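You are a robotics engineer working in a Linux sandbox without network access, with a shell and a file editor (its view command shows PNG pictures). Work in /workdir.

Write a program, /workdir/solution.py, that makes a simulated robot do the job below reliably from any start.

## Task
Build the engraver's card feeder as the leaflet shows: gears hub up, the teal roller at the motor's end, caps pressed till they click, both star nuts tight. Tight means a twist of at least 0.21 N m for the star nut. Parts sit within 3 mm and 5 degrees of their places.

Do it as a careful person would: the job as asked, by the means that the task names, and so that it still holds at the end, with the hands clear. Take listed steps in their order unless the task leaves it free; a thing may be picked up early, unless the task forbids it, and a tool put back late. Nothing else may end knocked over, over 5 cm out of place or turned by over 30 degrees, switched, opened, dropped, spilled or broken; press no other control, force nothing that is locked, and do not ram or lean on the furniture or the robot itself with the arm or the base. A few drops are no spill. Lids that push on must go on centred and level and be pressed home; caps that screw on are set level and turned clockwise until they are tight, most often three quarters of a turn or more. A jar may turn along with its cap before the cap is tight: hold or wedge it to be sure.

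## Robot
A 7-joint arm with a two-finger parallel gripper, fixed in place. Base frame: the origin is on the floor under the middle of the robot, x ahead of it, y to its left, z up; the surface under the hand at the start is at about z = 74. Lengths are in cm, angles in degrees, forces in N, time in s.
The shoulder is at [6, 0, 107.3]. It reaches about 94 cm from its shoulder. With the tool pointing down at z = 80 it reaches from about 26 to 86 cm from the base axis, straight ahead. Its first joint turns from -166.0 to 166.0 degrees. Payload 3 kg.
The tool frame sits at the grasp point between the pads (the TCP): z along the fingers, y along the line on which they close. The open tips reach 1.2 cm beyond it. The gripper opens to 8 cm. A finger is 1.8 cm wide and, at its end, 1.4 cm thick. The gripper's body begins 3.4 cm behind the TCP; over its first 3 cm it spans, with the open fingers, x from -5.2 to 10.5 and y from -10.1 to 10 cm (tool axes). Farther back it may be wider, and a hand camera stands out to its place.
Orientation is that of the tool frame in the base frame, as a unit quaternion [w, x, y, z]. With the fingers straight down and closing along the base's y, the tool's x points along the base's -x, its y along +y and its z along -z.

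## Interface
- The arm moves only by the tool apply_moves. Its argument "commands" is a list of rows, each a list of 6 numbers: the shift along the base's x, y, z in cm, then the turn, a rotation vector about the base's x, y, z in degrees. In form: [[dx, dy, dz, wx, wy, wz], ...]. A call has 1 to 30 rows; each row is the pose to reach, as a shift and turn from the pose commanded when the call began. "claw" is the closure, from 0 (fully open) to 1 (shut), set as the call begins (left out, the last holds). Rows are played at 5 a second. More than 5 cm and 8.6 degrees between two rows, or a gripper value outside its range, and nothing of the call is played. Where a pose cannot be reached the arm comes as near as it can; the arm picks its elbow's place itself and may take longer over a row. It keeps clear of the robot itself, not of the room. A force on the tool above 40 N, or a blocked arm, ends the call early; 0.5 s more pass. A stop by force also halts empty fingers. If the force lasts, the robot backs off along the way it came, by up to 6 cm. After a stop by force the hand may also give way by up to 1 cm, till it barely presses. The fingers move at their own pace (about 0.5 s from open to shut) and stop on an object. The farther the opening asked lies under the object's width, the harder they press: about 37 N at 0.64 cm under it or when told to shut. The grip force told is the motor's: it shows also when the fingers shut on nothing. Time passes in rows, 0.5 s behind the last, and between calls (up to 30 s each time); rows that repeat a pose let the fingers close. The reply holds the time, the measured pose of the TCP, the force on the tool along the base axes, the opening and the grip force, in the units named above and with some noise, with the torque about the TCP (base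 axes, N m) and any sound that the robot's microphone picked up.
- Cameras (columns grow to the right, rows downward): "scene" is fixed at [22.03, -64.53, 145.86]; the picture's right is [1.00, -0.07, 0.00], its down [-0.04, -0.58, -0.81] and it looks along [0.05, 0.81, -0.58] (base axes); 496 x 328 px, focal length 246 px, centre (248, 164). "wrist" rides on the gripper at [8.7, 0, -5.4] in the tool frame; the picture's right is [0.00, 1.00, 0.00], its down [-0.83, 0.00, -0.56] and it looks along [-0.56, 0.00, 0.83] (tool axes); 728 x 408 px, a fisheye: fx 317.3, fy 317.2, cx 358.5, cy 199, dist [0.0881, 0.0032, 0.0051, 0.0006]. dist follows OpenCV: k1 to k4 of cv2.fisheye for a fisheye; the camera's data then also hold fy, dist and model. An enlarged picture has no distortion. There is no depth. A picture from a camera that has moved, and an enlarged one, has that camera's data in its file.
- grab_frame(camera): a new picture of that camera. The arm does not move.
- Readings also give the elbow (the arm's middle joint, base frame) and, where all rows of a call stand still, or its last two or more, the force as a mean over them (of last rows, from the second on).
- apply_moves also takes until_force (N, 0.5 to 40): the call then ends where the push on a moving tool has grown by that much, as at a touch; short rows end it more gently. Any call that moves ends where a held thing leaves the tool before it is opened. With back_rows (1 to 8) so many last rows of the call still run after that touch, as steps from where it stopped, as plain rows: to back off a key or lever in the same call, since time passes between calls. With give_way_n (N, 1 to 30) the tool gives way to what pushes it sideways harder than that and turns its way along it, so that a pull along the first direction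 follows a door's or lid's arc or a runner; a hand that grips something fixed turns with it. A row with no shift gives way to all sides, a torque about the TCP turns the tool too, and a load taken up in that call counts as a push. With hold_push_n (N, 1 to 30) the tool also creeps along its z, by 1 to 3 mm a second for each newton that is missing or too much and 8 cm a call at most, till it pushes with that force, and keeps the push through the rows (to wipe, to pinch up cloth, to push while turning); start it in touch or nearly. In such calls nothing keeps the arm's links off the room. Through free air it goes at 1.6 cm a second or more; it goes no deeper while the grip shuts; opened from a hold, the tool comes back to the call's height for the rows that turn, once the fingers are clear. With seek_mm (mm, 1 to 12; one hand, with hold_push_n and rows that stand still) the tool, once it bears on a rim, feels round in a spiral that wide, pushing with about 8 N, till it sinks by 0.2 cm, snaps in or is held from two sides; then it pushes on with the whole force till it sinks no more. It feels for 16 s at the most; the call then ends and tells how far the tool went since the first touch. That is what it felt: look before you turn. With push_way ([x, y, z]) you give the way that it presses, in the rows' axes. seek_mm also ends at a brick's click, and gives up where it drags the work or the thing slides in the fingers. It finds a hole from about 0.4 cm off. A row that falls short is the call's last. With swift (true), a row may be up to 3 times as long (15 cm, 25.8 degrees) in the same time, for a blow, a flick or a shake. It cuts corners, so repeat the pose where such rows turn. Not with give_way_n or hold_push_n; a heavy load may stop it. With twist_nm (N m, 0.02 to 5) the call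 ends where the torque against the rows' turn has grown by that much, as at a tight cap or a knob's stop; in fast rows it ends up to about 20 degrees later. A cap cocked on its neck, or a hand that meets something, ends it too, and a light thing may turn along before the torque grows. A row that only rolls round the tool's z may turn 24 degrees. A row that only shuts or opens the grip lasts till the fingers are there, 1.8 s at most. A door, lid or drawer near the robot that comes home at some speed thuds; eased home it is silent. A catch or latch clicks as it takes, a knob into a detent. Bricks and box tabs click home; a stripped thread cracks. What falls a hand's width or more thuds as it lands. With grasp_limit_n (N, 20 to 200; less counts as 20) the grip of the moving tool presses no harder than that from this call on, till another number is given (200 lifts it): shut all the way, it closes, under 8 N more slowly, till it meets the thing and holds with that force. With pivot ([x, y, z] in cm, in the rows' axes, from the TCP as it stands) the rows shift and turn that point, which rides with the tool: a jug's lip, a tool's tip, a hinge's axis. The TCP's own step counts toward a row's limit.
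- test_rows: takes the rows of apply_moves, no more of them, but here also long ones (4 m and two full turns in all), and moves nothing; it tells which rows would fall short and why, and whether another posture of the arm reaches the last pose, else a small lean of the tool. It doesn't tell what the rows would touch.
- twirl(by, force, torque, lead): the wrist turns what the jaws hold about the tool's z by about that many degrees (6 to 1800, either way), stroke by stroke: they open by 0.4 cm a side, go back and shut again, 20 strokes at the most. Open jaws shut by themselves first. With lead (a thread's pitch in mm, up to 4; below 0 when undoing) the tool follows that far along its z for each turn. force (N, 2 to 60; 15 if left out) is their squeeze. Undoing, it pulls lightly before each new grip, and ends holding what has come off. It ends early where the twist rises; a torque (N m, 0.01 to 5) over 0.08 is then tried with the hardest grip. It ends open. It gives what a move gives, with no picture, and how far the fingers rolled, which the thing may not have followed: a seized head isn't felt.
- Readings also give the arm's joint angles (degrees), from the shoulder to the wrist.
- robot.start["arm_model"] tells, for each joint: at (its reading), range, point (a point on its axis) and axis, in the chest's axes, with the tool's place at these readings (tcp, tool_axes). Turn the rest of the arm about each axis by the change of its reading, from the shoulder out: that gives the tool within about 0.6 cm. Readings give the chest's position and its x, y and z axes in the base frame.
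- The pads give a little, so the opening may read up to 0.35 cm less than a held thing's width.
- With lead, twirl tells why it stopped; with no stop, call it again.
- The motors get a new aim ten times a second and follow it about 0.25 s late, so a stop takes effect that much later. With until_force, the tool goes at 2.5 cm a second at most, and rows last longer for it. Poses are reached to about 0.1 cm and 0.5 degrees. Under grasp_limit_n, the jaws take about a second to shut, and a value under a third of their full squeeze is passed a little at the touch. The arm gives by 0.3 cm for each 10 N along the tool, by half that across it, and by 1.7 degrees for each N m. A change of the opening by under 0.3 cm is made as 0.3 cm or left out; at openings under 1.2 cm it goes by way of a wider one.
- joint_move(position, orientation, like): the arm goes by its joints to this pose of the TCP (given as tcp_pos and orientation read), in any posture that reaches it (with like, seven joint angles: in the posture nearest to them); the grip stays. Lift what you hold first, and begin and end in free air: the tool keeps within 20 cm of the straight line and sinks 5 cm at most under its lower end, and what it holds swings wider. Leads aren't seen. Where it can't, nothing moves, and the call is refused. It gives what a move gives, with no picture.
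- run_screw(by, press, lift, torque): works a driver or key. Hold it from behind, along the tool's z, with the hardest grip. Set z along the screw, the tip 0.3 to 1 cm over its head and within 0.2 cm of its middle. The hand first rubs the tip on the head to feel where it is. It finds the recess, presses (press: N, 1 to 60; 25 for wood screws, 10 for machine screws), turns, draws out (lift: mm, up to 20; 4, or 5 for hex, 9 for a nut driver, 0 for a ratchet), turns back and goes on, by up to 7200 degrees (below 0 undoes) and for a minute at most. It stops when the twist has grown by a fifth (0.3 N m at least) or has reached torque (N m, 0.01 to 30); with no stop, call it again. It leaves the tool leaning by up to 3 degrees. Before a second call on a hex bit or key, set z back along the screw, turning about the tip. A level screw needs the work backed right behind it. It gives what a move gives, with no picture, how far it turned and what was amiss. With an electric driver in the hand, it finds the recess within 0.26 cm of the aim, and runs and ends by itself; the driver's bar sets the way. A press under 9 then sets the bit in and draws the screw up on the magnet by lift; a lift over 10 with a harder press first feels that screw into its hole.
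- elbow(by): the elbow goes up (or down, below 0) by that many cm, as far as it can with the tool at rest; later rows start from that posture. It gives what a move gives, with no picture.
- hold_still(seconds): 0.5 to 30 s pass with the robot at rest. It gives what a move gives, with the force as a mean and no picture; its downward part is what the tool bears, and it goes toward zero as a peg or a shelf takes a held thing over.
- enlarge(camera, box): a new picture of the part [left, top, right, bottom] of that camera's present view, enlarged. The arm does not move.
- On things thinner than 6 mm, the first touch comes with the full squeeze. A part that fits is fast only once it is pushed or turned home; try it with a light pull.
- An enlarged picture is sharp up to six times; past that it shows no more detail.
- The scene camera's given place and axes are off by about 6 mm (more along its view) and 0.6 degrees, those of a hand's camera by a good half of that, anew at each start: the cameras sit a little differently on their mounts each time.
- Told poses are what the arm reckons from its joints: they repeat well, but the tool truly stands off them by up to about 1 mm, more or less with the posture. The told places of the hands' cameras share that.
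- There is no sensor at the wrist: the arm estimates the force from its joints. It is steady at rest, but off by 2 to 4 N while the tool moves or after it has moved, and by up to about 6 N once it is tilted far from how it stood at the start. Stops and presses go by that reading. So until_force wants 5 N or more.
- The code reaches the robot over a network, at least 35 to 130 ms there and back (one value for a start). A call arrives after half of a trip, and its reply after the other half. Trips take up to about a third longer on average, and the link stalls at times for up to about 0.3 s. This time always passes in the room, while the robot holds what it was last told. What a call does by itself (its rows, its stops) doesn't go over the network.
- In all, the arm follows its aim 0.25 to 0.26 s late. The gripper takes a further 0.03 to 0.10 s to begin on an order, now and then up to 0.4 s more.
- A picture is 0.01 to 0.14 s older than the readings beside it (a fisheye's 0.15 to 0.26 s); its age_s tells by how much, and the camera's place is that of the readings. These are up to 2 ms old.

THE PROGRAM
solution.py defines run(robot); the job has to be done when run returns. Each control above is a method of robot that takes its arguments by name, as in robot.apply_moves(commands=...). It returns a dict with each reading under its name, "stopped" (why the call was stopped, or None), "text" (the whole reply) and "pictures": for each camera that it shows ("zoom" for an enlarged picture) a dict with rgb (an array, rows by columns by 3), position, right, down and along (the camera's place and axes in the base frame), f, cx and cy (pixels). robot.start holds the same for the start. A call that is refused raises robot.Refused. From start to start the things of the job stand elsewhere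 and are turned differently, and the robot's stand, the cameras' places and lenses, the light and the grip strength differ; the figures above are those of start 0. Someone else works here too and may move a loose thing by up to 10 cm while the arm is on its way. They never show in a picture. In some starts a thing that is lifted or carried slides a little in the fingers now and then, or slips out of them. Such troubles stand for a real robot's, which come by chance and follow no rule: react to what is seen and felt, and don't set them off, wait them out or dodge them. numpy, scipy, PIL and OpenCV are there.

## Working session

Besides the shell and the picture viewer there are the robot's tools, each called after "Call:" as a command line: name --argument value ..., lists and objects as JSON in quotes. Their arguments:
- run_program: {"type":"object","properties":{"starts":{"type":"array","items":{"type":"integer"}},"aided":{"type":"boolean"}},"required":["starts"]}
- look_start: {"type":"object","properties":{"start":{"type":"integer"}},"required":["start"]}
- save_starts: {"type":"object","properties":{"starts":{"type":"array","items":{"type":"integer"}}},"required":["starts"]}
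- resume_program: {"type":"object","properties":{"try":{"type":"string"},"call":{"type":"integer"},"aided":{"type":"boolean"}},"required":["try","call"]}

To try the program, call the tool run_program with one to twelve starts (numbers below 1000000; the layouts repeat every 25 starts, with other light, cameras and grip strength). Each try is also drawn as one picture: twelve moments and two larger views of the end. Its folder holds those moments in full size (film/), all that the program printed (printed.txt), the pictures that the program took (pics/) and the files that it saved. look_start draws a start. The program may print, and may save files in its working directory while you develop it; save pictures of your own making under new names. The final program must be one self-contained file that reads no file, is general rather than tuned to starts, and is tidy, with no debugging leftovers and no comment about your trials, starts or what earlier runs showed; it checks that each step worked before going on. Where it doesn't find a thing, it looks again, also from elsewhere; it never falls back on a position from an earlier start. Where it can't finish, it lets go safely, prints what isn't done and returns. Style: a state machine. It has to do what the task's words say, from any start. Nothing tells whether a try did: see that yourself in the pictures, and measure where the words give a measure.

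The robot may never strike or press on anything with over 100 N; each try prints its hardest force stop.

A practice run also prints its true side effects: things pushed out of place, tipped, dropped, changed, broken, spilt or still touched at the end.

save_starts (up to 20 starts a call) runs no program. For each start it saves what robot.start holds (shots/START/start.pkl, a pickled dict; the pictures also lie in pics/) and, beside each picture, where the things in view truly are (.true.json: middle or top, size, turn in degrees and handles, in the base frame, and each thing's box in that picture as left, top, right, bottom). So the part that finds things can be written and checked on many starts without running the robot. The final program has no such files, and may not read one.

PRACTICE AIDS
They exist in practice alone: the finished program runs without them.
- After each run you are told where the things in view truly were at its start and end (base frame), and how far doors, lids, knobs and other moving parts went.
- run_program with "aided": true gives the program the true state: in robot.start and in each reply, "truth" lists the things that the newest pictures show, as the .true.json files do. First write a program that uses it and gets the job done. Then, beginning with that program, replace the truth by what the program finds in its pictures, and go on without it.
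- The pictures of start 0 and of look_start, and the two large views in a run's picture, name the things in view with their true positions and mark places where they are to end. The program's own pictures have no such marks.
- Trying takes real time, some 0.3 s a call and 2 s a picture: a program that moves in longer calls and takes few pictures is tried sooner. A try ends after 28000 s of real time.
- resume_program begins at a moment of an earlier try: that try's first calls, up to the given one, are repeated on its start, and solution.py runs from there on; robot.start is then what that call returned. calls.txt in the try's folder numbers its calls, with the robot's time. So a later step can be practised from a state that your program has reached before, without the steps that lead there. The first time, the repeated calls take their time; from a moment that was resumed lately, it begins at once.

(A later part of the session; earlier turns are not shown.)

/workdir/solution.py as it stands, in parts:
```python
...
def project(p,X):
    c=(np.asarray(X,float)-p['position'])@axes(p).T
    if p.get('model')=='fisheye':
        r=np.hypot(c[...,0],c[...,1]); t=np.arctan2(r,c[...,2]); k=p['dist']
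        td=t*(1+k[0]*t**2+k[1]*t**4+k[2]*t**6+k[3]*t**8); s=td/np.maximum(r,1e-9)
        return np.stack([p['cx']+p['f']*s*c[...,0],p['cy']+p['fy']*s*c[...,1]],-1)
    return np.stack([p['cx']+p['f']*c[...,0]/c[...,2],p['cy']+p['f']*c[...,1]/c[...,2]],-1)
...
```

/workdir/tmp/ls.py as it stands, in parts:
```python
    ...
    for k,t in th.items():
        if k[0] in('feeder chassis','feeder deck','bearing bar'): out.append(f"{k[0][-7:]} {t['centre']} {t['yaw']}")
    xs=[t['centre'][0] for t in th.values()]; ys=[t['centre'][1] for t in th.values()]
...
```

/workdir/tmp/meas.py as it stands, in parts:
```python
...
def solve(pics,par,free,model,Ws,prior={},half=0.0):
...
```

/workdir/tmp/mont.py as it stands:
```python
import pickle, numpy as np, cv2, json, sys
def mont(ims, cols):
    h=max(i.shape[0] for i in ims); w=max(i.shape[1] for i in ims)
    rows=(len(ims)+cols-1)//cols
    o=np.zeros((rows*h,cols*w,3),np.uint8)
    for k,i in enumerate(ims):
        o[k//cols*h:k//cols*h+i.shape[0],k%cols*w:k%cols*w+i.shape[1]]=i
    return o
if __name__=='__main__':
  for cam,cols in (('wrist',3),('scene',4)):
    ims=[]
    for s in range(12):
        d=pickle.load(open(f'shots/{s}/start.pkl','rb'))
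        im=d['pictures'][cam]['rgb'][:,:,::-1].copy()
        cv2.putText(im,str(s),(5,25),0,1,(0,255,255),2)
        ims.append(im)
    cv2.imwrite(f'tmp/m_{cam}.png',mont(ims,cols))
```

View /workdir/tmp/a.png

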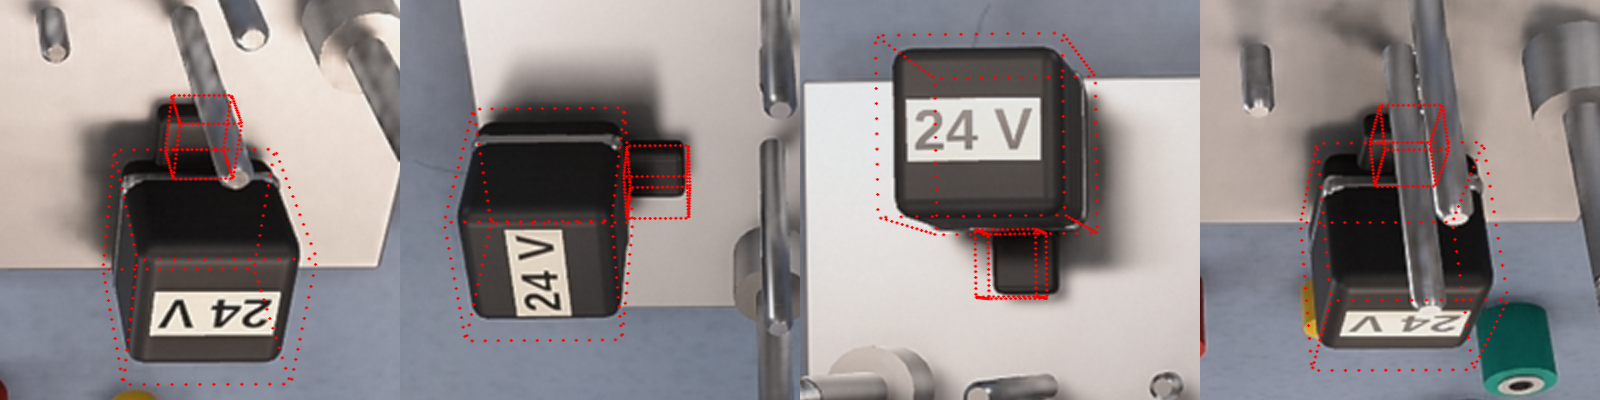

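View /workdir/tmp/b.png

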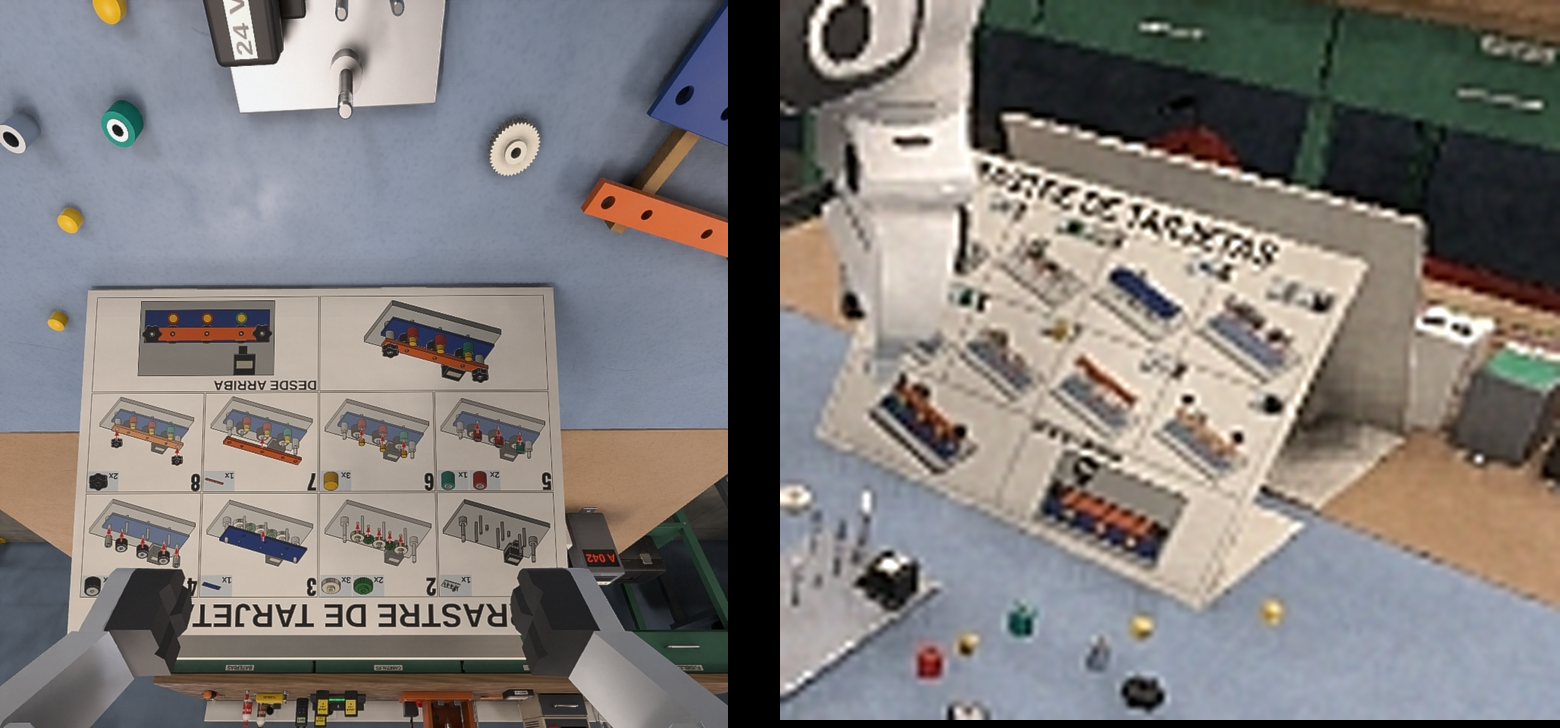

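```bash
cd /workdir
mkdir -p src; cat > src/a_geom.py <<'E'
"""Builds the engraver's card feeder in the order of its leaflet.

All seeing is done with the wrist camera: colours tell roughly where things are, and models of the
parts fitted to the edges of enlarged pictures tell exactly. Lengths are in cm, angles in degrees.
"""
from dataclasses import dataclass, field

import cv2
import numpy as np
from scipy.optimize import least_squares
from scipy.spatial.transform import Rotation

TABLE_Z = 74.0


# ---------------------------------------------------------------- poses (4 x 4 matrices)

def pose(place=(0, 0, 0), turn=(0, 0, 0)):
    matrix = np.eye(4)
    matrix[:3, :3] = Rotation.from_rotvec(np.array(turn, float), degrees=True).as_matrix()
    matrix[:3, 3] = place
    return matrix


def upright(place, yaw=0.0):
    return pose(place, (0, 0, yaw))


def shifted(matrix, shift):
    return pose(shift) @ matrix


def raised(matrix, height):
    return shifted(matrix, (0, 0, height))


def inverse(matrix):
    return np.linalg.inv(matrix)


def mapped(matrix, points):
    return np.asarray(points, float) @ matrix[:3, :3].T + matrix[:3, 3]


def place_of(matrix):
    return matrix[:3, 3].copy()


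def turn_of(matrix):
    return Rotation.from_matrix(matrix[:3, :3]).as_rotvec(degrees=True)


def yaw_of(matrix):
    return np.degrees(np.arctan2(matrix[1, 0], matrix[0, 0]))


def lean_of(matrix):
    return np.degrees(np.arccos(np.clip(matrix[2, 2], -1, 1)))


def apart(first, second):
    """Distance between the origins of two poses, seen from above."""
    return np.linalg.norm(first[:2, 3] - second[:2, 3])


def wrapped(angle, period=360.0):
    return (angle + period / 2) % period - period / 2


def unit(vectors):
    return vectors / (np.linalg.norm(vectors, axis=-1, keepdims=True) + 1e-12)


# ---------------------------------------------------------------- solids and their edges

def slab_span(origin, rays, low, high):
    rays = np.where(np.abs(rays) < 1e-9, 1e-9, rays)
    first, second = (low - origin) / rays, (high - origin) / rays
    return np.minimum(first, second), np.maximum(first, second)


@dataclass(frozen=True)
class Box:
    low: tuple
    high: tuple

    def span(self, origin, rays):
        """Where rays enter and leave the solid, in multiples of their length."""
        enter, leave = slab_span(origin, rays, np.array(self.low), np.array(self.high))
        return enter.max(1), leave.min(1)

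    def distance(self, points):
        beyond = np.maximum(np.array(self.low) - points, points - np.array(self.high))
        return np.linalg.norm(np.maximum(beyond, 0), axis=-1) + np.minimum(beyond.max(-1), 0)

    def skin(self):
        ticks = [np.linspace(a, b, int(np.ceil((b - a) / 0.6)) + 1) for a, b in zip(self.low, self.high)]
        points = np.stack(np.meshgrid(*ticks), -1).reshape(-1, 3)
        return points[self.distance(points) > -1e-6]


@dataclass(frozen=True)
class Cylinder:
    radius: float
    bottom: float
    top: float
    x: float = 0.0
    y: float = 0.0

    def span(self, origin, rays):
        offset = origin[:2] - (self.x, self.y)
        square = (rays[:, :2] ** 2).sum(1) + 1e-12
        middle = -(rays[:, :2] @ offset) / square
        half = np.sqrt(np.maximum(middle ** 2 - (offset @ offset - self.radius ** 2) / square, 0))
        enter, leave = slab_span(origin[2], rays[:, 2], self.bottom, self.top)
        return np.maximum(enter, middle - half), np.minimum(leave, middle + half)

    def skin(self):
        heights = np.linspace(self.bottom, self.top, int(np.ceil((self.top - self.bottom) / 0.6)) + 1)
        count = int(6 + 10 * self.radius)
        return np.concatenate([ring(self.radius, z, self.x, self.y, count)[0] for z in heights])

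    def sides(self, eye):
        """The two straight edges of the outline as it is seen from the eye."""
        away = eye[:2] - (self.x, self.y)
        spread = np.arccos(min(1.0, self.radius / (np.linalg.norm(away) + 1e-9)))
        edges = []
        for angle in np.arctan2(away[1], away[0]) + np.array([-spread, spread]):
            x, y = self.x + self.radius * np.cos(angle), self.y + self.radius * np.sin(angle)
            edges.append(line((x, y, self.bottom), (x, y, self.top), 0.25))
        return edges


def ring(radius, z, x=0.0, y=0.0, count=36):
    """Points on a level circle and the tangents there."""
    angle = np.arange(count) * 2 * np.pi / count
    return (np.c_[x + radius * np.cos(angle), y + radius * np.sin(angle), np.full(count, z)],
            np.c_[-np.sin(angle), np.cos(angle), np.zeros(count)])


def line(start, end, spacing=0.4):
    start, way = np.array(start, float), np.subtract(end, start)
    count = max(2, int(np.linalg.norm(way) / spacing))
    return start + np.outer((np.arange(count) + 0.5) / count, way), np.tile(unit(way), (count, 1))


def outline(corners, z, spacing=0.4):
    return [line((*a, z), (*b, z), spacing) for a, b in zip(corners, np.roll(corners, -1, 0))]


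def rectangle(half_x, half_y, z):
    return outline([(-half_x, -half_y), (half_x, -half_y), (half_x, half_y), (-half_x, half_y)], z)


def hidden(eye, points, solids):
    """Which of the points lie behind one of the solids."""
    rays = points - eye
    length = np.linalg.norm(rays, axis=1)
    behind = np.zeros(len(points), bool)
    for solid in solids:
        enter, leave = solid.span(eye, rays)
        behind |= (np.minimum(leave, 1) - np.maximum(enter, 0)) * length > 0.05
    return behind


@dataclass(eq=False)
class Shape:
    """A kind of thing. Its origin is the middle of its underside; a loose part's bore runs along z."""
    name: str
    colour: str
    height: float
    width: float                 # between the jaws
    solids: list
    creases: list                # edges that are the same from wherever they are seen
    rounds: list = field(default_factory=list)
    grip_z: float = 0.0          # height of the finger tips over the underside when it is gripped
    period: float = 0.0          # turn about z after which it looks the same; 0 if it is round

    def edges(self, eye):
        pieces = self.creases + [side for cylinder in self.rounds for side in cylinder.sides(eye)]
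        return np.concatenate([p[0] for p in pieces]), np.concatenate([p[1] for p in pieces])

    def skin(self):
        return np.concatenate([solid.skin() for solid in self.solids])


@dataclass(eq=False)
class Thing:
    shape: Shape
    pose: np.ndarray
    score: float = 1.0

    def skin(self):
        return mapped(self.pose, self.shape.skin())

    def middle(self):
        return mapped(self.pose, (0, 0, self.shape.height / 2))


# ---------------------------------------------------------------- the kit

def gear(name, colour, radius):
    solids = [Cylinder(radius, 0, 0.9), Cylinder(0.7, 0.9, 1.3)]
    creases = [ring(0.343, 1.3), ring(0.7, 1.3, count=48), ring(0.7, 0.9, count=24), ring(0.343, 0)]
    return Shape(name, colour, 1.3, 2 * radius, solids, creases, grip_z=0.25)


def roller(name, colour, radius, core):
    tyre = Cylinder(radius, 0.1, 2.1)
    creases = [ring(r, z) for r, z in ((0.343, 0), (core, 0), (radius, 0.1), (radius, 2.1), (core, 2.2), (0.343, 2.2))]
    return Shape(name, colour, 2.2, 2 * radius, [tyre, Cylinder(core, 0, 2.2)], creases, [tyre], 0.8)


def star_nut():
    profile = ((-22, 1.32), (-8, 1.59), (0, 1.604), (8, 1.59), (22, 1.32), (30, 1.305))
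    corners = [(r * np.cos(np.radians(lobe + a)), r * np.sin(np.radians(lobe + a)))
               for lobe in range(0, 360, 60) for a, r in profile]
    creases = outline(corners, 1.5) + [ring(0.433, 1.5)]
    return Shape("star nut", "dark", 1.5, 3.0, [Cylinder(1.55, 0, 1.5)], creases, grip_z=0.5, period=60)


def plate(name, colour, half_width, height, holes, period):
    creases = rectangle(10.195, half_width, height) + [ring(r, height, x, y, 20) for x, y, r in holes]
    solid = Box((-10.2, -half_width, 0), (10.2, half_width, height))
    return Shape(name, colour, height, 2 * half_width, [solid], creases, grip_z=-0.25, period=period)


BACK_ROW, FRONT_ROW = -0.68, -3.28
SHAFTS, IDLER_PINS, POSTS = (-5.6, 0.0, 5.6), (-2.8, 2.8), (-9.0, 9.0)    # the motor's end comes first
BACK_TOP, FRONT_TOP, IDLER_TOP, POST_TOP = 6.95, 6.57, 2.7, 8.05
MOTOR = Box((-7.6, 2.7, 1.2), (-4.1, 6.2, 4.55))


def chassis_shape():
    pins = [Cylinder(0.3, 1.2, top, x, y) for xs, y, top in
            ((SHAFTS, BACK_ROW, BACK_TOP), (SHAFTS, FRONT_ROW, FRONT_TOP), (IDLER_PINS, BACK_ROW, IDLER_TOP)) for x in xs]
    pins += [Cylinder(0.397, 2.8, POST_TOP, x, BACK_ROW) for x in POSTS]
    collars = [Cylinder(0.945, 1.2, 2.8, x, BACK_ROW) for x in POSTS]
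    solids = [Box((-10.9, -6.16, 0), (10.9, 6.16, 1.2)), MOTOR, Box((-6.6, 1.3, 1.2), (-5.2, 2.7, 2.3))]
    creases = rectangle(10.93, 6.19, 1.23) + [ring(p.radius - 0.105, p.top, p.x, p.y, 10) for p in pins]
    rounds = [Cylinder(p.radius, p.bottom + 0.3, p.top - 0.2, p.x, p.y) for p in pins]
    return Shape("chassis", "pale", POST_TOP, 12.5, solids + pins + collars, creases, rounds, period=360)


CHASSIS = chassis_shape()
DRIVE_GEAR = gear("drive gear", "pale", 1.55)
IDLER_GEAR = gear("idler gear", "green", 1.15)
DRIVE_ROLLER = roller("drive roller", "dark", 1.45, 1.07)
RED_ROLLER = roller("red roller", "red", 1.0, 0.62)
TEAL_ROLLER = roller("teal roller", "teal", 1.0, 0.62)
SLEEVE = Shape("spacer sleeve", "metal", 2.4, 1.6, [Cylinder(0.8, 0, 2.4)],
               [ring(r, z) for r in (0.453, 0.8) for z in (0, 2.4)], [Cylinder(0.8, 0, 2.4)], 1.0)
CAP = Shape("cap", "yellow", 1.4, 1.4, [Cylinder(0.7, 0, 1.2)],
            [ring(0.7, 0, count=48), ring(0.7, 1.2, count=48)], [Cylinder(0.7, 0, 1.2)], 0.35)
STAR_NUT = star_nut()
DECK = plate("deck", "navy", 2.74, 0.6, [(x, y, 0.385) for x in SHAFTS for y in (1.3, -1.3)]
             + [(x, 1.3, 0.48) for x in POSTS], 360)
BAR = plate("bearing bar", "orange", 1.1, 0.8, [(x, 0, 0.365) for x in SHAFTS] + [(x, 0, 0.46) for x in POSTS], 180)
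SMALL_PARTS = (DRIVE_GEAR, IDLER_GEAR, DRIVE_ROLLER, RED_ROLLER, TEAL_ROLLER, SLEEVE, CAP, STAR_NUT)
PLATES = (DECK, BAR)


@dataclass(eq=False)
class Job:
    """One part and its seat, in the frame of the chassis."""
    shape: Shape
    x: float
    y: float
    z: float
    pin_top: float


def leaflet_jobs():
    def row(shape, xs, y, z, pin_top):
        return [Job(shape, x, y, z, pin_top) for x in xs]

    return (row(DRIVE_GEAR, SHAFTS, BACK_ROW, 1.2, BACK_TOP)
            + row(IDLER_GEAR, IDLER_PINS, BACK_ROW, 1.2, IDLER_TOP)
            + row(DECK, [0], (BACK_ROW + FRONT_ROW) / 2, 2.8, POST_TOP)
            + row(DRIVE_ROLLER, SHAFTS, BACK_ROW, 3.4, BACK_TOP)
            + row(SLEEVE, POSTS, BACK_ROW, 3.4, POST_TOP)
            + row(TEAL_ROLLER, SHAFTS[:1], FRONT_ROW, 3.4, FRONT_TOP)
            + row(RED_ROLLER, SHAFTS[1:], FRONT_ROW, 3.4, FRONT_TOP)
            + row(CAP, SHAFTS, FRONT_ROW, 5.7, FRONT_TOP)
            + row(BAR, [0], BACK_ROW, 5.8, POST_TOP)
            + row(STAR_NUT, POSTS, BACK_ROW, 6.6, POST_TOP))


E
cat > src/b_vision.py <<'E'
# ---------------------------------------------------------------- pictures and model fitting

def camera_pose(picture):
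    axes = np.array([picture["right"], picture["down"], picture["along"]], float).T
    return pose(picture["position"], Rotation.from_matrix(axes).as_rotvec(degrees=True))


class View:
    """An enlarged wrist picture, where it was taken from, and the things known to stand in the way."""

    def __init__(self, picture, mount_error=np.eye(4), screens=()):
        self.rgb = np.ascontiguousarray(picture["rgb"])
        self.smooth = cv2.GaussianBlur(self.rgb.astype(np.float32), (0, 0), 0.9)
        self.focal, self.centre = picture["f"], np.array([picture["cx"], picture["cy"]])
        self.told = camera_pose(picture)
        self.pose = self.told @ mount_error
        self.screens = list(screens)

    def pixels(self, points):
        local = mapped(inverse(self.pose), points)
        return self.centre + self.focal * local[..., :2] / np.maximum(local[..., 2:], 0.1)

    def inside(self, pixels, margin=4):
        return ((pixels > margin) & (pixels < np.array(self.rgb.shape[1::-1]) - 1 - margin)).all(-1)

    def sees(self, points):
        seen = self.inside(self.pixels(points))
        for thing in self.screens:
            back = inverse(thing.pose)
            seen &= ~hidden(mapped(back, place_of(self.pose)), mapped(back, points), thing.shape.solids)
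        return seen

    def scale(self, point):
        """Pixels per cm at this point."""
        return self.focal / max(1.0, mapped(inverse(self.pose), point)[2])

    def edges(self, shape, at):
        """The edge points that would show if the shape stood there, with tangents, in its own frame."""
        eye = mapped(inverse(at), place_of(self.pose))
        points, tangents = shape.edges(eye)
        seen = ~hidden(eye, points, shape.solids) & self.sees(mapped(at, points))
        return points[seen], tangents[seen]

    def normals(self, at, points, tangents):
        pixels = self.pixels(mapped(at, points))
        along = unit(self.pixels(mapped(at, points + 0.01 * tangents)) - pixels)
        return pixels, np.stack([-along[..., 1], along[..., 0]], -1)

    def find_edges(self, pixels, normals, reach):
        """How far along each normal the most likely edge lies, and how distinct it is (0 to 1)."""
        steps = np.arange(-reach - 1, reach + 1.01, 0.5)
        along = np.c_[normals[:, 1], -normals[:, 0]]
        profile = 0
        for aside in (-1.5, 0, 1.5):
            spots = ((pixels + aside * along)[:, None] + steps[:, None] * normals[:, None]).astype(np.float32)
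            profile = profile + cv2.remap(self.smooth, spots, None, cv2.INTER_CUBIC, borderMode=cv2.BORDER_REPLICATE) / 3
        slope = np.linalg.norm(profile[:, 2:] - profile[:, :-2], axis=2)
        before, here, after, steps = slope[:, :-2], slope[:, 1:-1], slope[:, 2:], steps[2:-2]
        merit = np.sqrt(here) * (here > before) * (here >= after) * np.exp(-(steps / reach) ** 2)
        best = np.arange(len(pixels)), merit.argmax(1)
        bend = np.minimum(before[best] - 2 * here[best] + after[best], -1e-6)
        offset = steps[best[1]] + np.clip(0.25 * (before[best] - after[best]) / bend, -0.5, 0.5)
        return offset, np.clip((here[best] - 1.5) / 4, 0, 1) * (merit[best] > 0)

    def best_of(self, shape, candidates, blur):
        """The candidate pose whose edges lie best on those of the picture blurred by so many cm."""
        sigma = max(0.8, blur * self.scale(place_of(candidates[0])))
        image = cv2.GaussianBlur(self.smooth, (0, 0), sigma)
        slopes = [cv2.Sobel(image, -1, *order) * (sigma / 8) for order in ((1, 0), (0, 1))]
        outlines, merits = {}, []
        for at in candidates:
            key = np.round(at[:3, :3], 3).tobytes()
            if key not in outlines:
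                points, tangents = self.edges(shape, at)
                outlines[key] = points, self.normals(at, points, tangents)[1]
            points, normals = outlines[key]
            pixels = self.pixels(mapped(at, points))
            column, row = np.clip(np.round(pixels), 0, np.array(image.shape[1::-1]) - 1).astype(int).T
            across = np.linalg.norm(slopes[0][row, column] * normals[:, :1] + slopes[1][row, column] * normals[:, 1:], axis=1)
            merits.append((np.sqrt(across) * self.inside(pixels)).sum() / max(len(points), 30))
        return candidates[int(np.argmax(merits))]

    def fit(self, shape, start, spread, reach=0.2):
        """Moves the shape from start onto the picture's edges, which are sought within reach (cm).

        spread tells how far it may shift along and turn about its own axes. The score of the
        result is the share of its edges that were found in their places.
        """
        at, score = start, 0.0
        stiffness = np.diag(1 / np.array(spread, float) ** 2)
        widest = max(3.0, reach * self.scale(place_of(start)))
        for window in list(np.geomspace(widest, 3, 5)) + [3, 3]:
            points, tangents = self.edges(shape, at)
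            if len(points) < 20:
                return Thing(shape, start, 0.0)
            pixels, normals = self.normals(at, points, tangents)
            offset, weight = self.find_edges(pixels, normals, window)
            score = float(np.mean(weight * (np.abs(offset) < 1.2)))
            nudges = [at @ pose(step[:3], step[3:]) for step in 0.01 * np.eye(6)]
            effect = np.array([((self.pixels(mapped(n, points)) - pixels) * normals).sum(1) / 0.01 for n in nudges])
            so_far = inverse(start) @ at
            pull = stiffness @ np.r_[place_of(so_far), turn_of(so_far)]
            step = np.zeros(6)
            for _ in range(8):
                trust = weight / (1 + ((offset - step @ effect) / max(0.4, window / 4)) ** 2)
                step = np.linalg.solve((effect * trust) @ effect.T + stiffness, (effect * trust) @ offset - pull)
            at = at @ pose(step[:3], step[3:])
        return Thing(shape, at, score)


def grid(first, second, step):
    """Pairs of offsets out to the two given distances, the nearest to zero first."""
    ticks = [np.arange(-int(reach / step), int(reach / step) + 1) * step for reach in (first, second)]
    return sorted(((a, b) for a in ticks[0] for b in ticks[1]), key=lambda pair: np.hypot(*pair))


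def solve_mount_error(views, fits):
    """The camera's error on its mount that makes the chassis stand still and level in all the views."""
    seen = [inverse(view.pose) @ thing.pose for view, thing in zip(views, fits)]

    def misfit(values):
        mount, chassis = pose(values[:3], values[3:6]), fits[0].pose @ pose(values[6:9], values[9:])
        errors = [inverse(chassis) @ view.told @ mount @ local for view, local in zip(views, seen)]
        return np.concatenate([np.r_[place_of(e) / 0.03, turn_of(e) / 0.07] for e in errors]
                              + [values[:6] / 0.35, np.degrees(chassis[:2, 2]) / 0.1, [(chassis[2, 3] - TABLE_Z) / 0.1]])

    values = least_squares(misfit, np.zeros(12), loss="soft_l1", f_scale=2.0).x
    return pose(values[:3], values[3:6]), fits[0].pose @ pose(values[6:9], values[9:])


# ---------------------------------------------------------------- finding things by their colours

HUES = {"red": (350, 371), "orange": (11, 28), "yellow": (35, 58), "green": (85, 148), "teal": (148, 190), "navy": (205, 250)}


def colour_masks(rgb, table):
    """Which pixels have each of the kit's colours, judged against the colour of the table."""
    rgb = cv2.GaussianBlur(rgb.astype(np.float32), (0, 0), 0.7) + 2
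    hue, saturation, value = cv2.split(cv2.cvtColor(rgb / 257, cv2.COLOR_RGB2HSV))
    masks = {name: ((hue - low) % 360 < high - low) & (saturation > (0.3 if name == "green" else 0.47)) & (value > 0.12)
             for name, (low, high) in HUES.items()}
    plain = ~np.any(list(masks.values()), 0)
    brightness = rgb[..., 1] / table[1]
    blueness = np.log(rgb[..., 2] / rgb[..., 0]) - np.log(table[2] / table[0])
    masks["dark"] = plain & (brightness < 0.62) & ((blueness < -0.15) | (brightness < 0.3))
    masks["table"] = plain & ~masks["dark"] & (blueness > -0.24) & (brightness < 1.55)
    masks["pale"] = plain & ~masks["dark"] & ~masks["table"]
    return masks


def table_colour(views):
    """The median colour of the grey-blue that fills much of the pictures, or None."""
    pixels = np.concatenate([view.rgb[::6, ::6].reshape(-1, 3) for view in views])
    hue, saturation, value = cv2.cvtColor(pixels[None].astype(np.float32) / 255, cv2.COLOR_RGB2HSV)[0].T
    chosen = (hue > 190) & (hue < 240) & (saturation > 0.12) & (saturation < 0.47) & (value > 0.25)
    return np.median(pixels[chosen], 0) if chosen.sum() > 300 else None


class TopView:
    """Pictures redrawn as a plan of the level plane at height z, with a mask for each colour."""

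    def __init__(self, views, table, middle, half, cell, z):
        self.cell, self.z = cell, z
        self.origin = np.array(middle[:2], float) - half
        ticks = np.arange(0, 2 * half, cell)
        points = np.stack(np.broadcast_arrays(self.origin[0] + ticks, self.origin[1] + ticks[:, None], z), -1)
        self.rgb = np.zeros(points.shape, np.uint8)
        nearest = np.full(points.shape[:2], np.inf)
        for view in views:
            coarse = points[::4, ::4]
            seen = view.sees(coarse.reshape(-1, 3)).reshape(coarse.shape[:2]).astype(np.uint8)
            seen = cv2.resize(cv2.erode(seen, np.ones((3, 3))), None, fx=4, fy=4, interpolation=cv2.INTER_NEAREST)
            pixels = view.pixels(points).astype(np.float32)
            off_centre = np.abs(pixels[..., 0] - view.centre[0])
            better = (seen[:len(ticks), :len(ticks)] > 0) & (off_centre < nearest)
            image = cv2.GaussianBlur(view.rgb, (0, 0), max(0.3, 0.4 * cell * view.scale((*middle[:2], z))))
            self.rgb[better] = cv2.remap(image, pixels, None, cv2.INTER_LINEAR)[better]
            nearest[better] = off_centre[better]
        self.seen = np.isfinite(nearest)
        self.rgb[~self.seen] = table
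        self.masks = {name: mask & self.seen for name, mask in colour_masks(self.rgb, table).items()}
        small = cv2.resize(self.rgb, None, fx=cell / 0.6, fy=cell / 0.6, interpolation=cv2.INTER_AREA)
        ground = cv2.resize(cv2.medianBlur(small, 9), self.rgb.shape[1::-1]).astype(np.float32)
        self.masks["metal"] = np.abs(np.log((self.rgb + 2.0) / (ground + 2))).max(-1) > 0.2

    def place(self, row, column):
        return np.r_[self.origin + self.cell * np.array([column, row]), self.z]

    def spots(self, colour, radius):
        """Places where a patch of this colour and about this radius stands on the table."""
        def share(mask, inner, outer):
            ticks = np.arange(-int(outer / self.cell), int(outer / self.cell) + 1) * self.cell
            distance = np.hypot(ticks, ticks[:, None])
            kernel = ((distance >= inner) & (distance <= outer)).astype(np.float32)
            return cv2.filter2D(mask.astype(np.float32), -1, kernel / kernel.sum())

        mask = self.masks[colour]
        merit = share(mask, 0, radius + 0.2) - share(mask, radius + 0.8, radius + 1.6)
        merit = cv2.GaussianBlur(merit, (0, 0), 0.3 / self.cell)
        on_table = share(self.masks["table"], radius + 0.8, radius + 2.5) > 0.3
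        peaks = (merit == cv2.dilate(merit, np.ones((int(2 / self.cell) | 1,) * 2))) & (merit > 0.17) & on_table
        return [self.place(*peak) for peak in np.argwhere(peaks)]

    def match(self, patches, yaws):
        """Where a pattern of weighted patches (mask, rectangles, weight) fits best, and how well (up to 1)."""
        reach = max(np.hypot(max(abs(r[0]), abs(r[1])), max(abs(r[2]), abs(r[3]))) for _, rs, _ in patches for r in rs)
        ticks = np.arange(-int(reach / self.cell), int(reach / self.cell) + 1) * self.cell
        offsets = np.stack(np.broadcast_arrays(ticks, ticks[:, None], 0.0), -1)
        best = -np.inf, None
        for yaw in yaws:
            x, y, _ = np.moveaxis(mapped(upright((0, 0, 0), -yaw), offsets), -1, 0)
            merit = 0
            for mask, rectangles, weight in patches:
                kernel = np.any([(x >= x0) & (x <= x1) & (y >= y0) & (y <= y1) for x0, x1, y0, y1 in rectangles], 0)
                merit = merit + cv2.filter2D(mask.astype(np.float32), -1, (weight * kernel / kernel.sum()).astype(np.float32),
                                             borderType=cv2.BORDER_CONSTANT)
            peak = np.unravel_index(merit.argmax(), merit.shape)
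            if merit[peak] > best[0]:
                best = merit[peak], upright(self.place(*peak), yaw)
        return best[1], best[0] / sum(max(weight, 0) for _, _, weight in patches)


def border(half_x, half_y, gap, width):
    x0, y0, x1, y1 = half_x + gap, half_y + gap, half_x + gap + width, half_y + gap + width
    return [(-x1, -x0, -y1, y1), (x0, x1, -y1, y1), (-x1, x1, -y1, -y0), (-x1, x1, y0, y1)]


def match_finely(plan, patches, period=360):
    rough, _ = plan.match(patches, np.arange(0, period, 8))
    return plan.match(patches, yaw_of(rough) + np.arange(-5, 6, 1))


def spot_chassis(plan):
    solid = plan.seen & ~plan.masks["table"]
    motor = (MOTOR.low[0], MOTOR.high[0], MOTOR.low[1], MOTOR.high[1])
    patches = [(solid, [(-11, 11, -6.2, 6.2)], 1.0), (plan.masks["table"], border(11, 6.2, 0.2, 1.5), 1.0),
               (plan.masks["dark"], [motor], 0.3), (plan.masks["pale"], [(-2, 11, 2.5, 6.2)], 0.3)]
    at, merit = match_finely(plan, patches)
    return Thing(CHASSIS, raised(at, TABLE_Z - plan.z), merit) if merit > 0.6 else None


def spot_plate(plan, shape, free):
    mask, half = plan.masks[shape.colour] & free, shape.width / 2
    at, merit = match_finely(plan, [(mask, [(-10.2, 10.2, -half, half)], 1.0), (mask, border(10.2, half, 0.2, 1.2), -1.0)], 180)
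    return Thing(shape, raised(at, -shape.height), merit) if merit > 0.55 else None


def spot_leaflet(plan):
    """The middle of the leaflet's lower edge; its x axis points away from the robot, into the stand."""
    table = plan.masks["table"]
    patches = [(plan.masks["pale"], [(0, 3, -21, 21)], 1.0), (table, [(-2.5, -0.2, -21, 21)], 1.0),
               (table, [(-1, 2, -24, -21.5)], 0.3), (table, [(-1, 2, 21.5, 24)], 0.3)]
    at, merit = match_finely(plan, patches)
    return raised(at, TABLE_Z - plan.z) if merit > 0.68 else None


def colour_share(view, masks, thing):
    """How much of the side of the thing that faces the camera has the colour it should have."""
    if thing.shape.colour == "metal":
        return 1.0
    body = thing.shape.solids[0]
    points = np.concatenate([ring(0.85 * body.radius, z)[0] for z in (body.bottom, body.top)])
    pixels = view.pixels(mapped(thing.pose, points))
    column, row = pixels[view.inside(pixels)].astype(int).T
    return float(np.mean(masks[thing.shape.colour][row, column])) if len(row) else 0.0


def fit_standing(view, shape, place, reach=1.0):
    """Fits a small part that stands upright on the table near this place."""
    for step, span in ((0.2, reach), (0.05, 0.15)):
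        yaws = np.arange(0, shape.period, 10) if shape.period else [0]
        at = view.best_of(shape, [upright((place[0] + x, place[1] + y, TABLE_Z), yaw)
                                  for x, y in grid(span, span, step) for yaw in yaws], 0.6 * step)
        place = place_of(at)
    return view.fit(shape, at, (1, 1, 0.07, 0.1, 0.1, 10 if shape.period else 0.01), 0.08)


def find_small_parts(view, table, middle, half, free):
    plan = TopView([view], table, middle, half, 0.15, TABLE_Z + 1.2)
    masks = colour_masks(view.rgb, table)
    found = []
    for shape in SMALL_PARTS:
        for spot in plan.spots(shape.colour, shape.width / 2):
            if free(spot):
                thing = fit_standing(view, shape, spot)
                thing.score *= min(1.0, colour_share(view, masks, thing) / 0.6)
                found.append(thing)
    return found


E
cat > tmp/t_survey.py <<'E'
import sys,pickle,time; sys.path.insert(0,'tmp')
exec(open('src/a_geom.py').read()+open('src/b_vision.py').read())
from mont import mont
NOM=np.eye(4); NOM[:3,:3]=np.array([[0,1,0],[-.8268,0,-.5625],[-.5625,0,.8268]]).T; NOM[:3,3]=[8.76,.02,-5.24]
FING=Shape('f','',0,0,[Box((-1.1,3.9,-4),(1.1,6.7,1.2)),Box((-1.1,-6.7,-4),(1.1,-3.9,1.2))],[])
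ims=[]
for s in (2,8,9,12,14,22):
    out=pickle.load(open(f'runs/010_start{s}/views.pkl','rb'))
    views=[View(z,screens=[Thing(FING,camera_pose(z)@inverse(NOM))]) for az,z,t in out]
    truth={}
    for az,z,t in out:
        for x in t: truth[(x['name'],tuple(x['centre']))]=x
    t0=time.time(); table=table_colour(views)
    plan=TopView(views,table,(30,20),85,0.5,75.2)
    ch=spot_chassis(plan); lf=spot_leaflet(plan); dk=spot_plate(plan,DECK,True); br=spot_plate(plan,BAR,True)
    f=lambda t:None if t is None else (place_of(t.pose).round(1).tolist(),round(yaw_of(t.pose)),round(float(t.score),2))
    print(s,table,'ch',f(ch),'leaf',None if lf is None else f(Thing(None,lf)),'deck',f(dk),'bar',f(br),round(time.time()-t0,1))
    def free(p):
        q=mapped(inverse(ch.pose),p); 
        if abs(q[0])<11.5 and abs(q[1])<6.7: return False
        if lf is not None:
            q=mapped(inverse(lf),p)
            if q[0]>0 and abs(q[1])<21+.4*q[0]: return False
        return True
    fs=[]
    for v in views: fs+=find_small_parts(v,table,mapped(v.pose,(0,0,48)),42,free)
    fs.sort(key=lambda t:-t.score); keep=[]
    for t in fs:
        if all(apart(t.pose,k.pose)>1.5 for k in keep): keep.append(t)
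    o=[]
    for t in keep:
        d,n=min((np.hypot(*(np.array(k[1][:2])-t.pose[:2,3])),k[0]) for k in truth)
        if t.score>.3: o.append(f"{t.shape.name[:7]}:{t.score:.2f}"+(f"({n[:6]} {d:.1f})" if d<1 else '(?)'))
    print('  ',len(fs),round(time.time()-t0,1),' '.join(o))
    im=plan.rgb[:,:,::-1].copy(); m=np.zeros_like(im)
    for k,c in dict(table=(150,100,50),pale=(255,255,255),dark=(60,60,60),red=(0,0,255),orange=(0,128,255),yellow=(0,255,255),green=(0,200,0),teal=(200,200,0),navy=(255,0,0)).items(): m[plan.masks[k]]=c
    ims.append(cv2.resize(m,None,fx=1.6,fy=1.6,interpolation=cv2.INTER_NEAREST))
cv2.imwrite('tmp/a.png',mont(ims,3))
E
python3 tmp/t_survey.py
```

```text
2 [133. 143. 157.] ch ([49.5, 26.0, 74.0], 16, 0.83) leaf ([65.5, 44.0, 74.0], 31, 1.0) deck ([44.5, 51.0, 74.6], 125, 0.8) bar ([50.5, 56.0, 74.4], 127, 0.89) 3.2
   188 12.0 red rol:1.00(pinch  0.1) cap:1.00(?) cap:1.00(?) drive g:1.00(drive  0.1) drive g:1.00(drive  0.1) red rol:0.99(pinch  0.2) teal ro:0.99(cleani 0.1) drive r:0.99(drive  0.2) star nu:0.98(?) drive r:0.98(drive  0.1) drive r:0.98(drive  0.1) star nu:0.96(?) drive g:0.95(drive  0.3) idler g:0.95(idler  0.3) spacer :0.93(spacer 0.2) idler g:0.93(idler  0.1) spacer :0.93(spacer 0.2) spacer :0.61(?) spacer :0.59(?) spacer :0.58(?) spacer :0.57(?) spacer :0.57(?) spacer :0.55(?) spacer :0.54(?) spacer :0.54(?) spacer :0.53(?) spacer :0.50(?) spacer :0.49(?) spacer :0.49(?) spacer :0.48(?) star nu:0.48(?) spacer :0.48(?) spacer :0.47(?) spacer :0.46(?) spacer :0.45(?) spacer :0.43(?) spacer :0.42(?) spacer :0.41(?) spacer :0.41(?) spacer :0.40(?) spacer :0.39(?) spacer :0.39(?) spacer :0.39(?) spacer :0.36(?) spacer :0.35(?) spacer :0.35(?) drive g:0.35(?) spacer :0.35(?) spacer :0.35(?) drive r:0.34(?) spacer :0.34(?) spacer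 :0.34(?) spacer :0.34(?) spacer :0.33(?) spacer :0.33(?) spacer :0.31(?)
8 [108. 122. 145.] ch ([46.5, 54.0, 74.0], -132, 0.9) leaf ([53.5, 17.5, 74.0], -133, 1.0) deck ([28.0, 74.5, 74.6], 139, 0.62) bar None 3.3
   158 10.8 teal ro:1.00(cleani 0.3) cap:1.00(?) cap:1.00(?) cap:1.00(?) red rol:0.99(pinch  0.4) drive r:0.99(drive  0.2) drive r:0.99(drive  0.6) red rol:0.97(pinch  0.2) drive g:0.97(drive  0.6) drive g:0.95(drive  0.7) drive g:0.95(drive  0.5) spacer :0.94(spacer 0.3) idler g:0.93(idler  0.4) star nu:0.92(?) star nu:0.90(?) spacer :0.88(spacer 0.3) idler g:0.80(idler  0.6) drive g:0.69(?) spacer :0.59(?) spacer :0.57(?) spacer :0.53(?) spacer :0.51(?) spacer :0.50(?) spacer :0.50(?) spacer :0.50(?) spacer :0.48(?) drive g:0.48(?) drive g:0.45(?) spacer :0.45(?) spacer :0.44(?) spacer :0.44(?) spacer :0.43(?) spacer :0.43(?) spacer :0.43(?) spacer :0.43(?) spacer :0.42(?) spacer :0.42(?) spacer :0.41(?) spacer :0.40(?) spacer :0.36(drive  0.1) spacer :0.36(?) drive g:0.36(?) spacer :0.34(?) star nu:0.34(?) spacer :0.33(?) spacer :0.32(?) spacer :0.32(?) spacer :0.32(?) spacer :0.31(?)Traceback (most recent call last):
  File "/workdir/tmp/t_survey.py", line 14, in <module>
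    plan=TopView(views,table,(30,20),85,0.5,75.2)
  File "<string>", line 468, in __init__
TypeError: int() argument must be a string, a bytes-like object or a real number, not 'NoneType'
```

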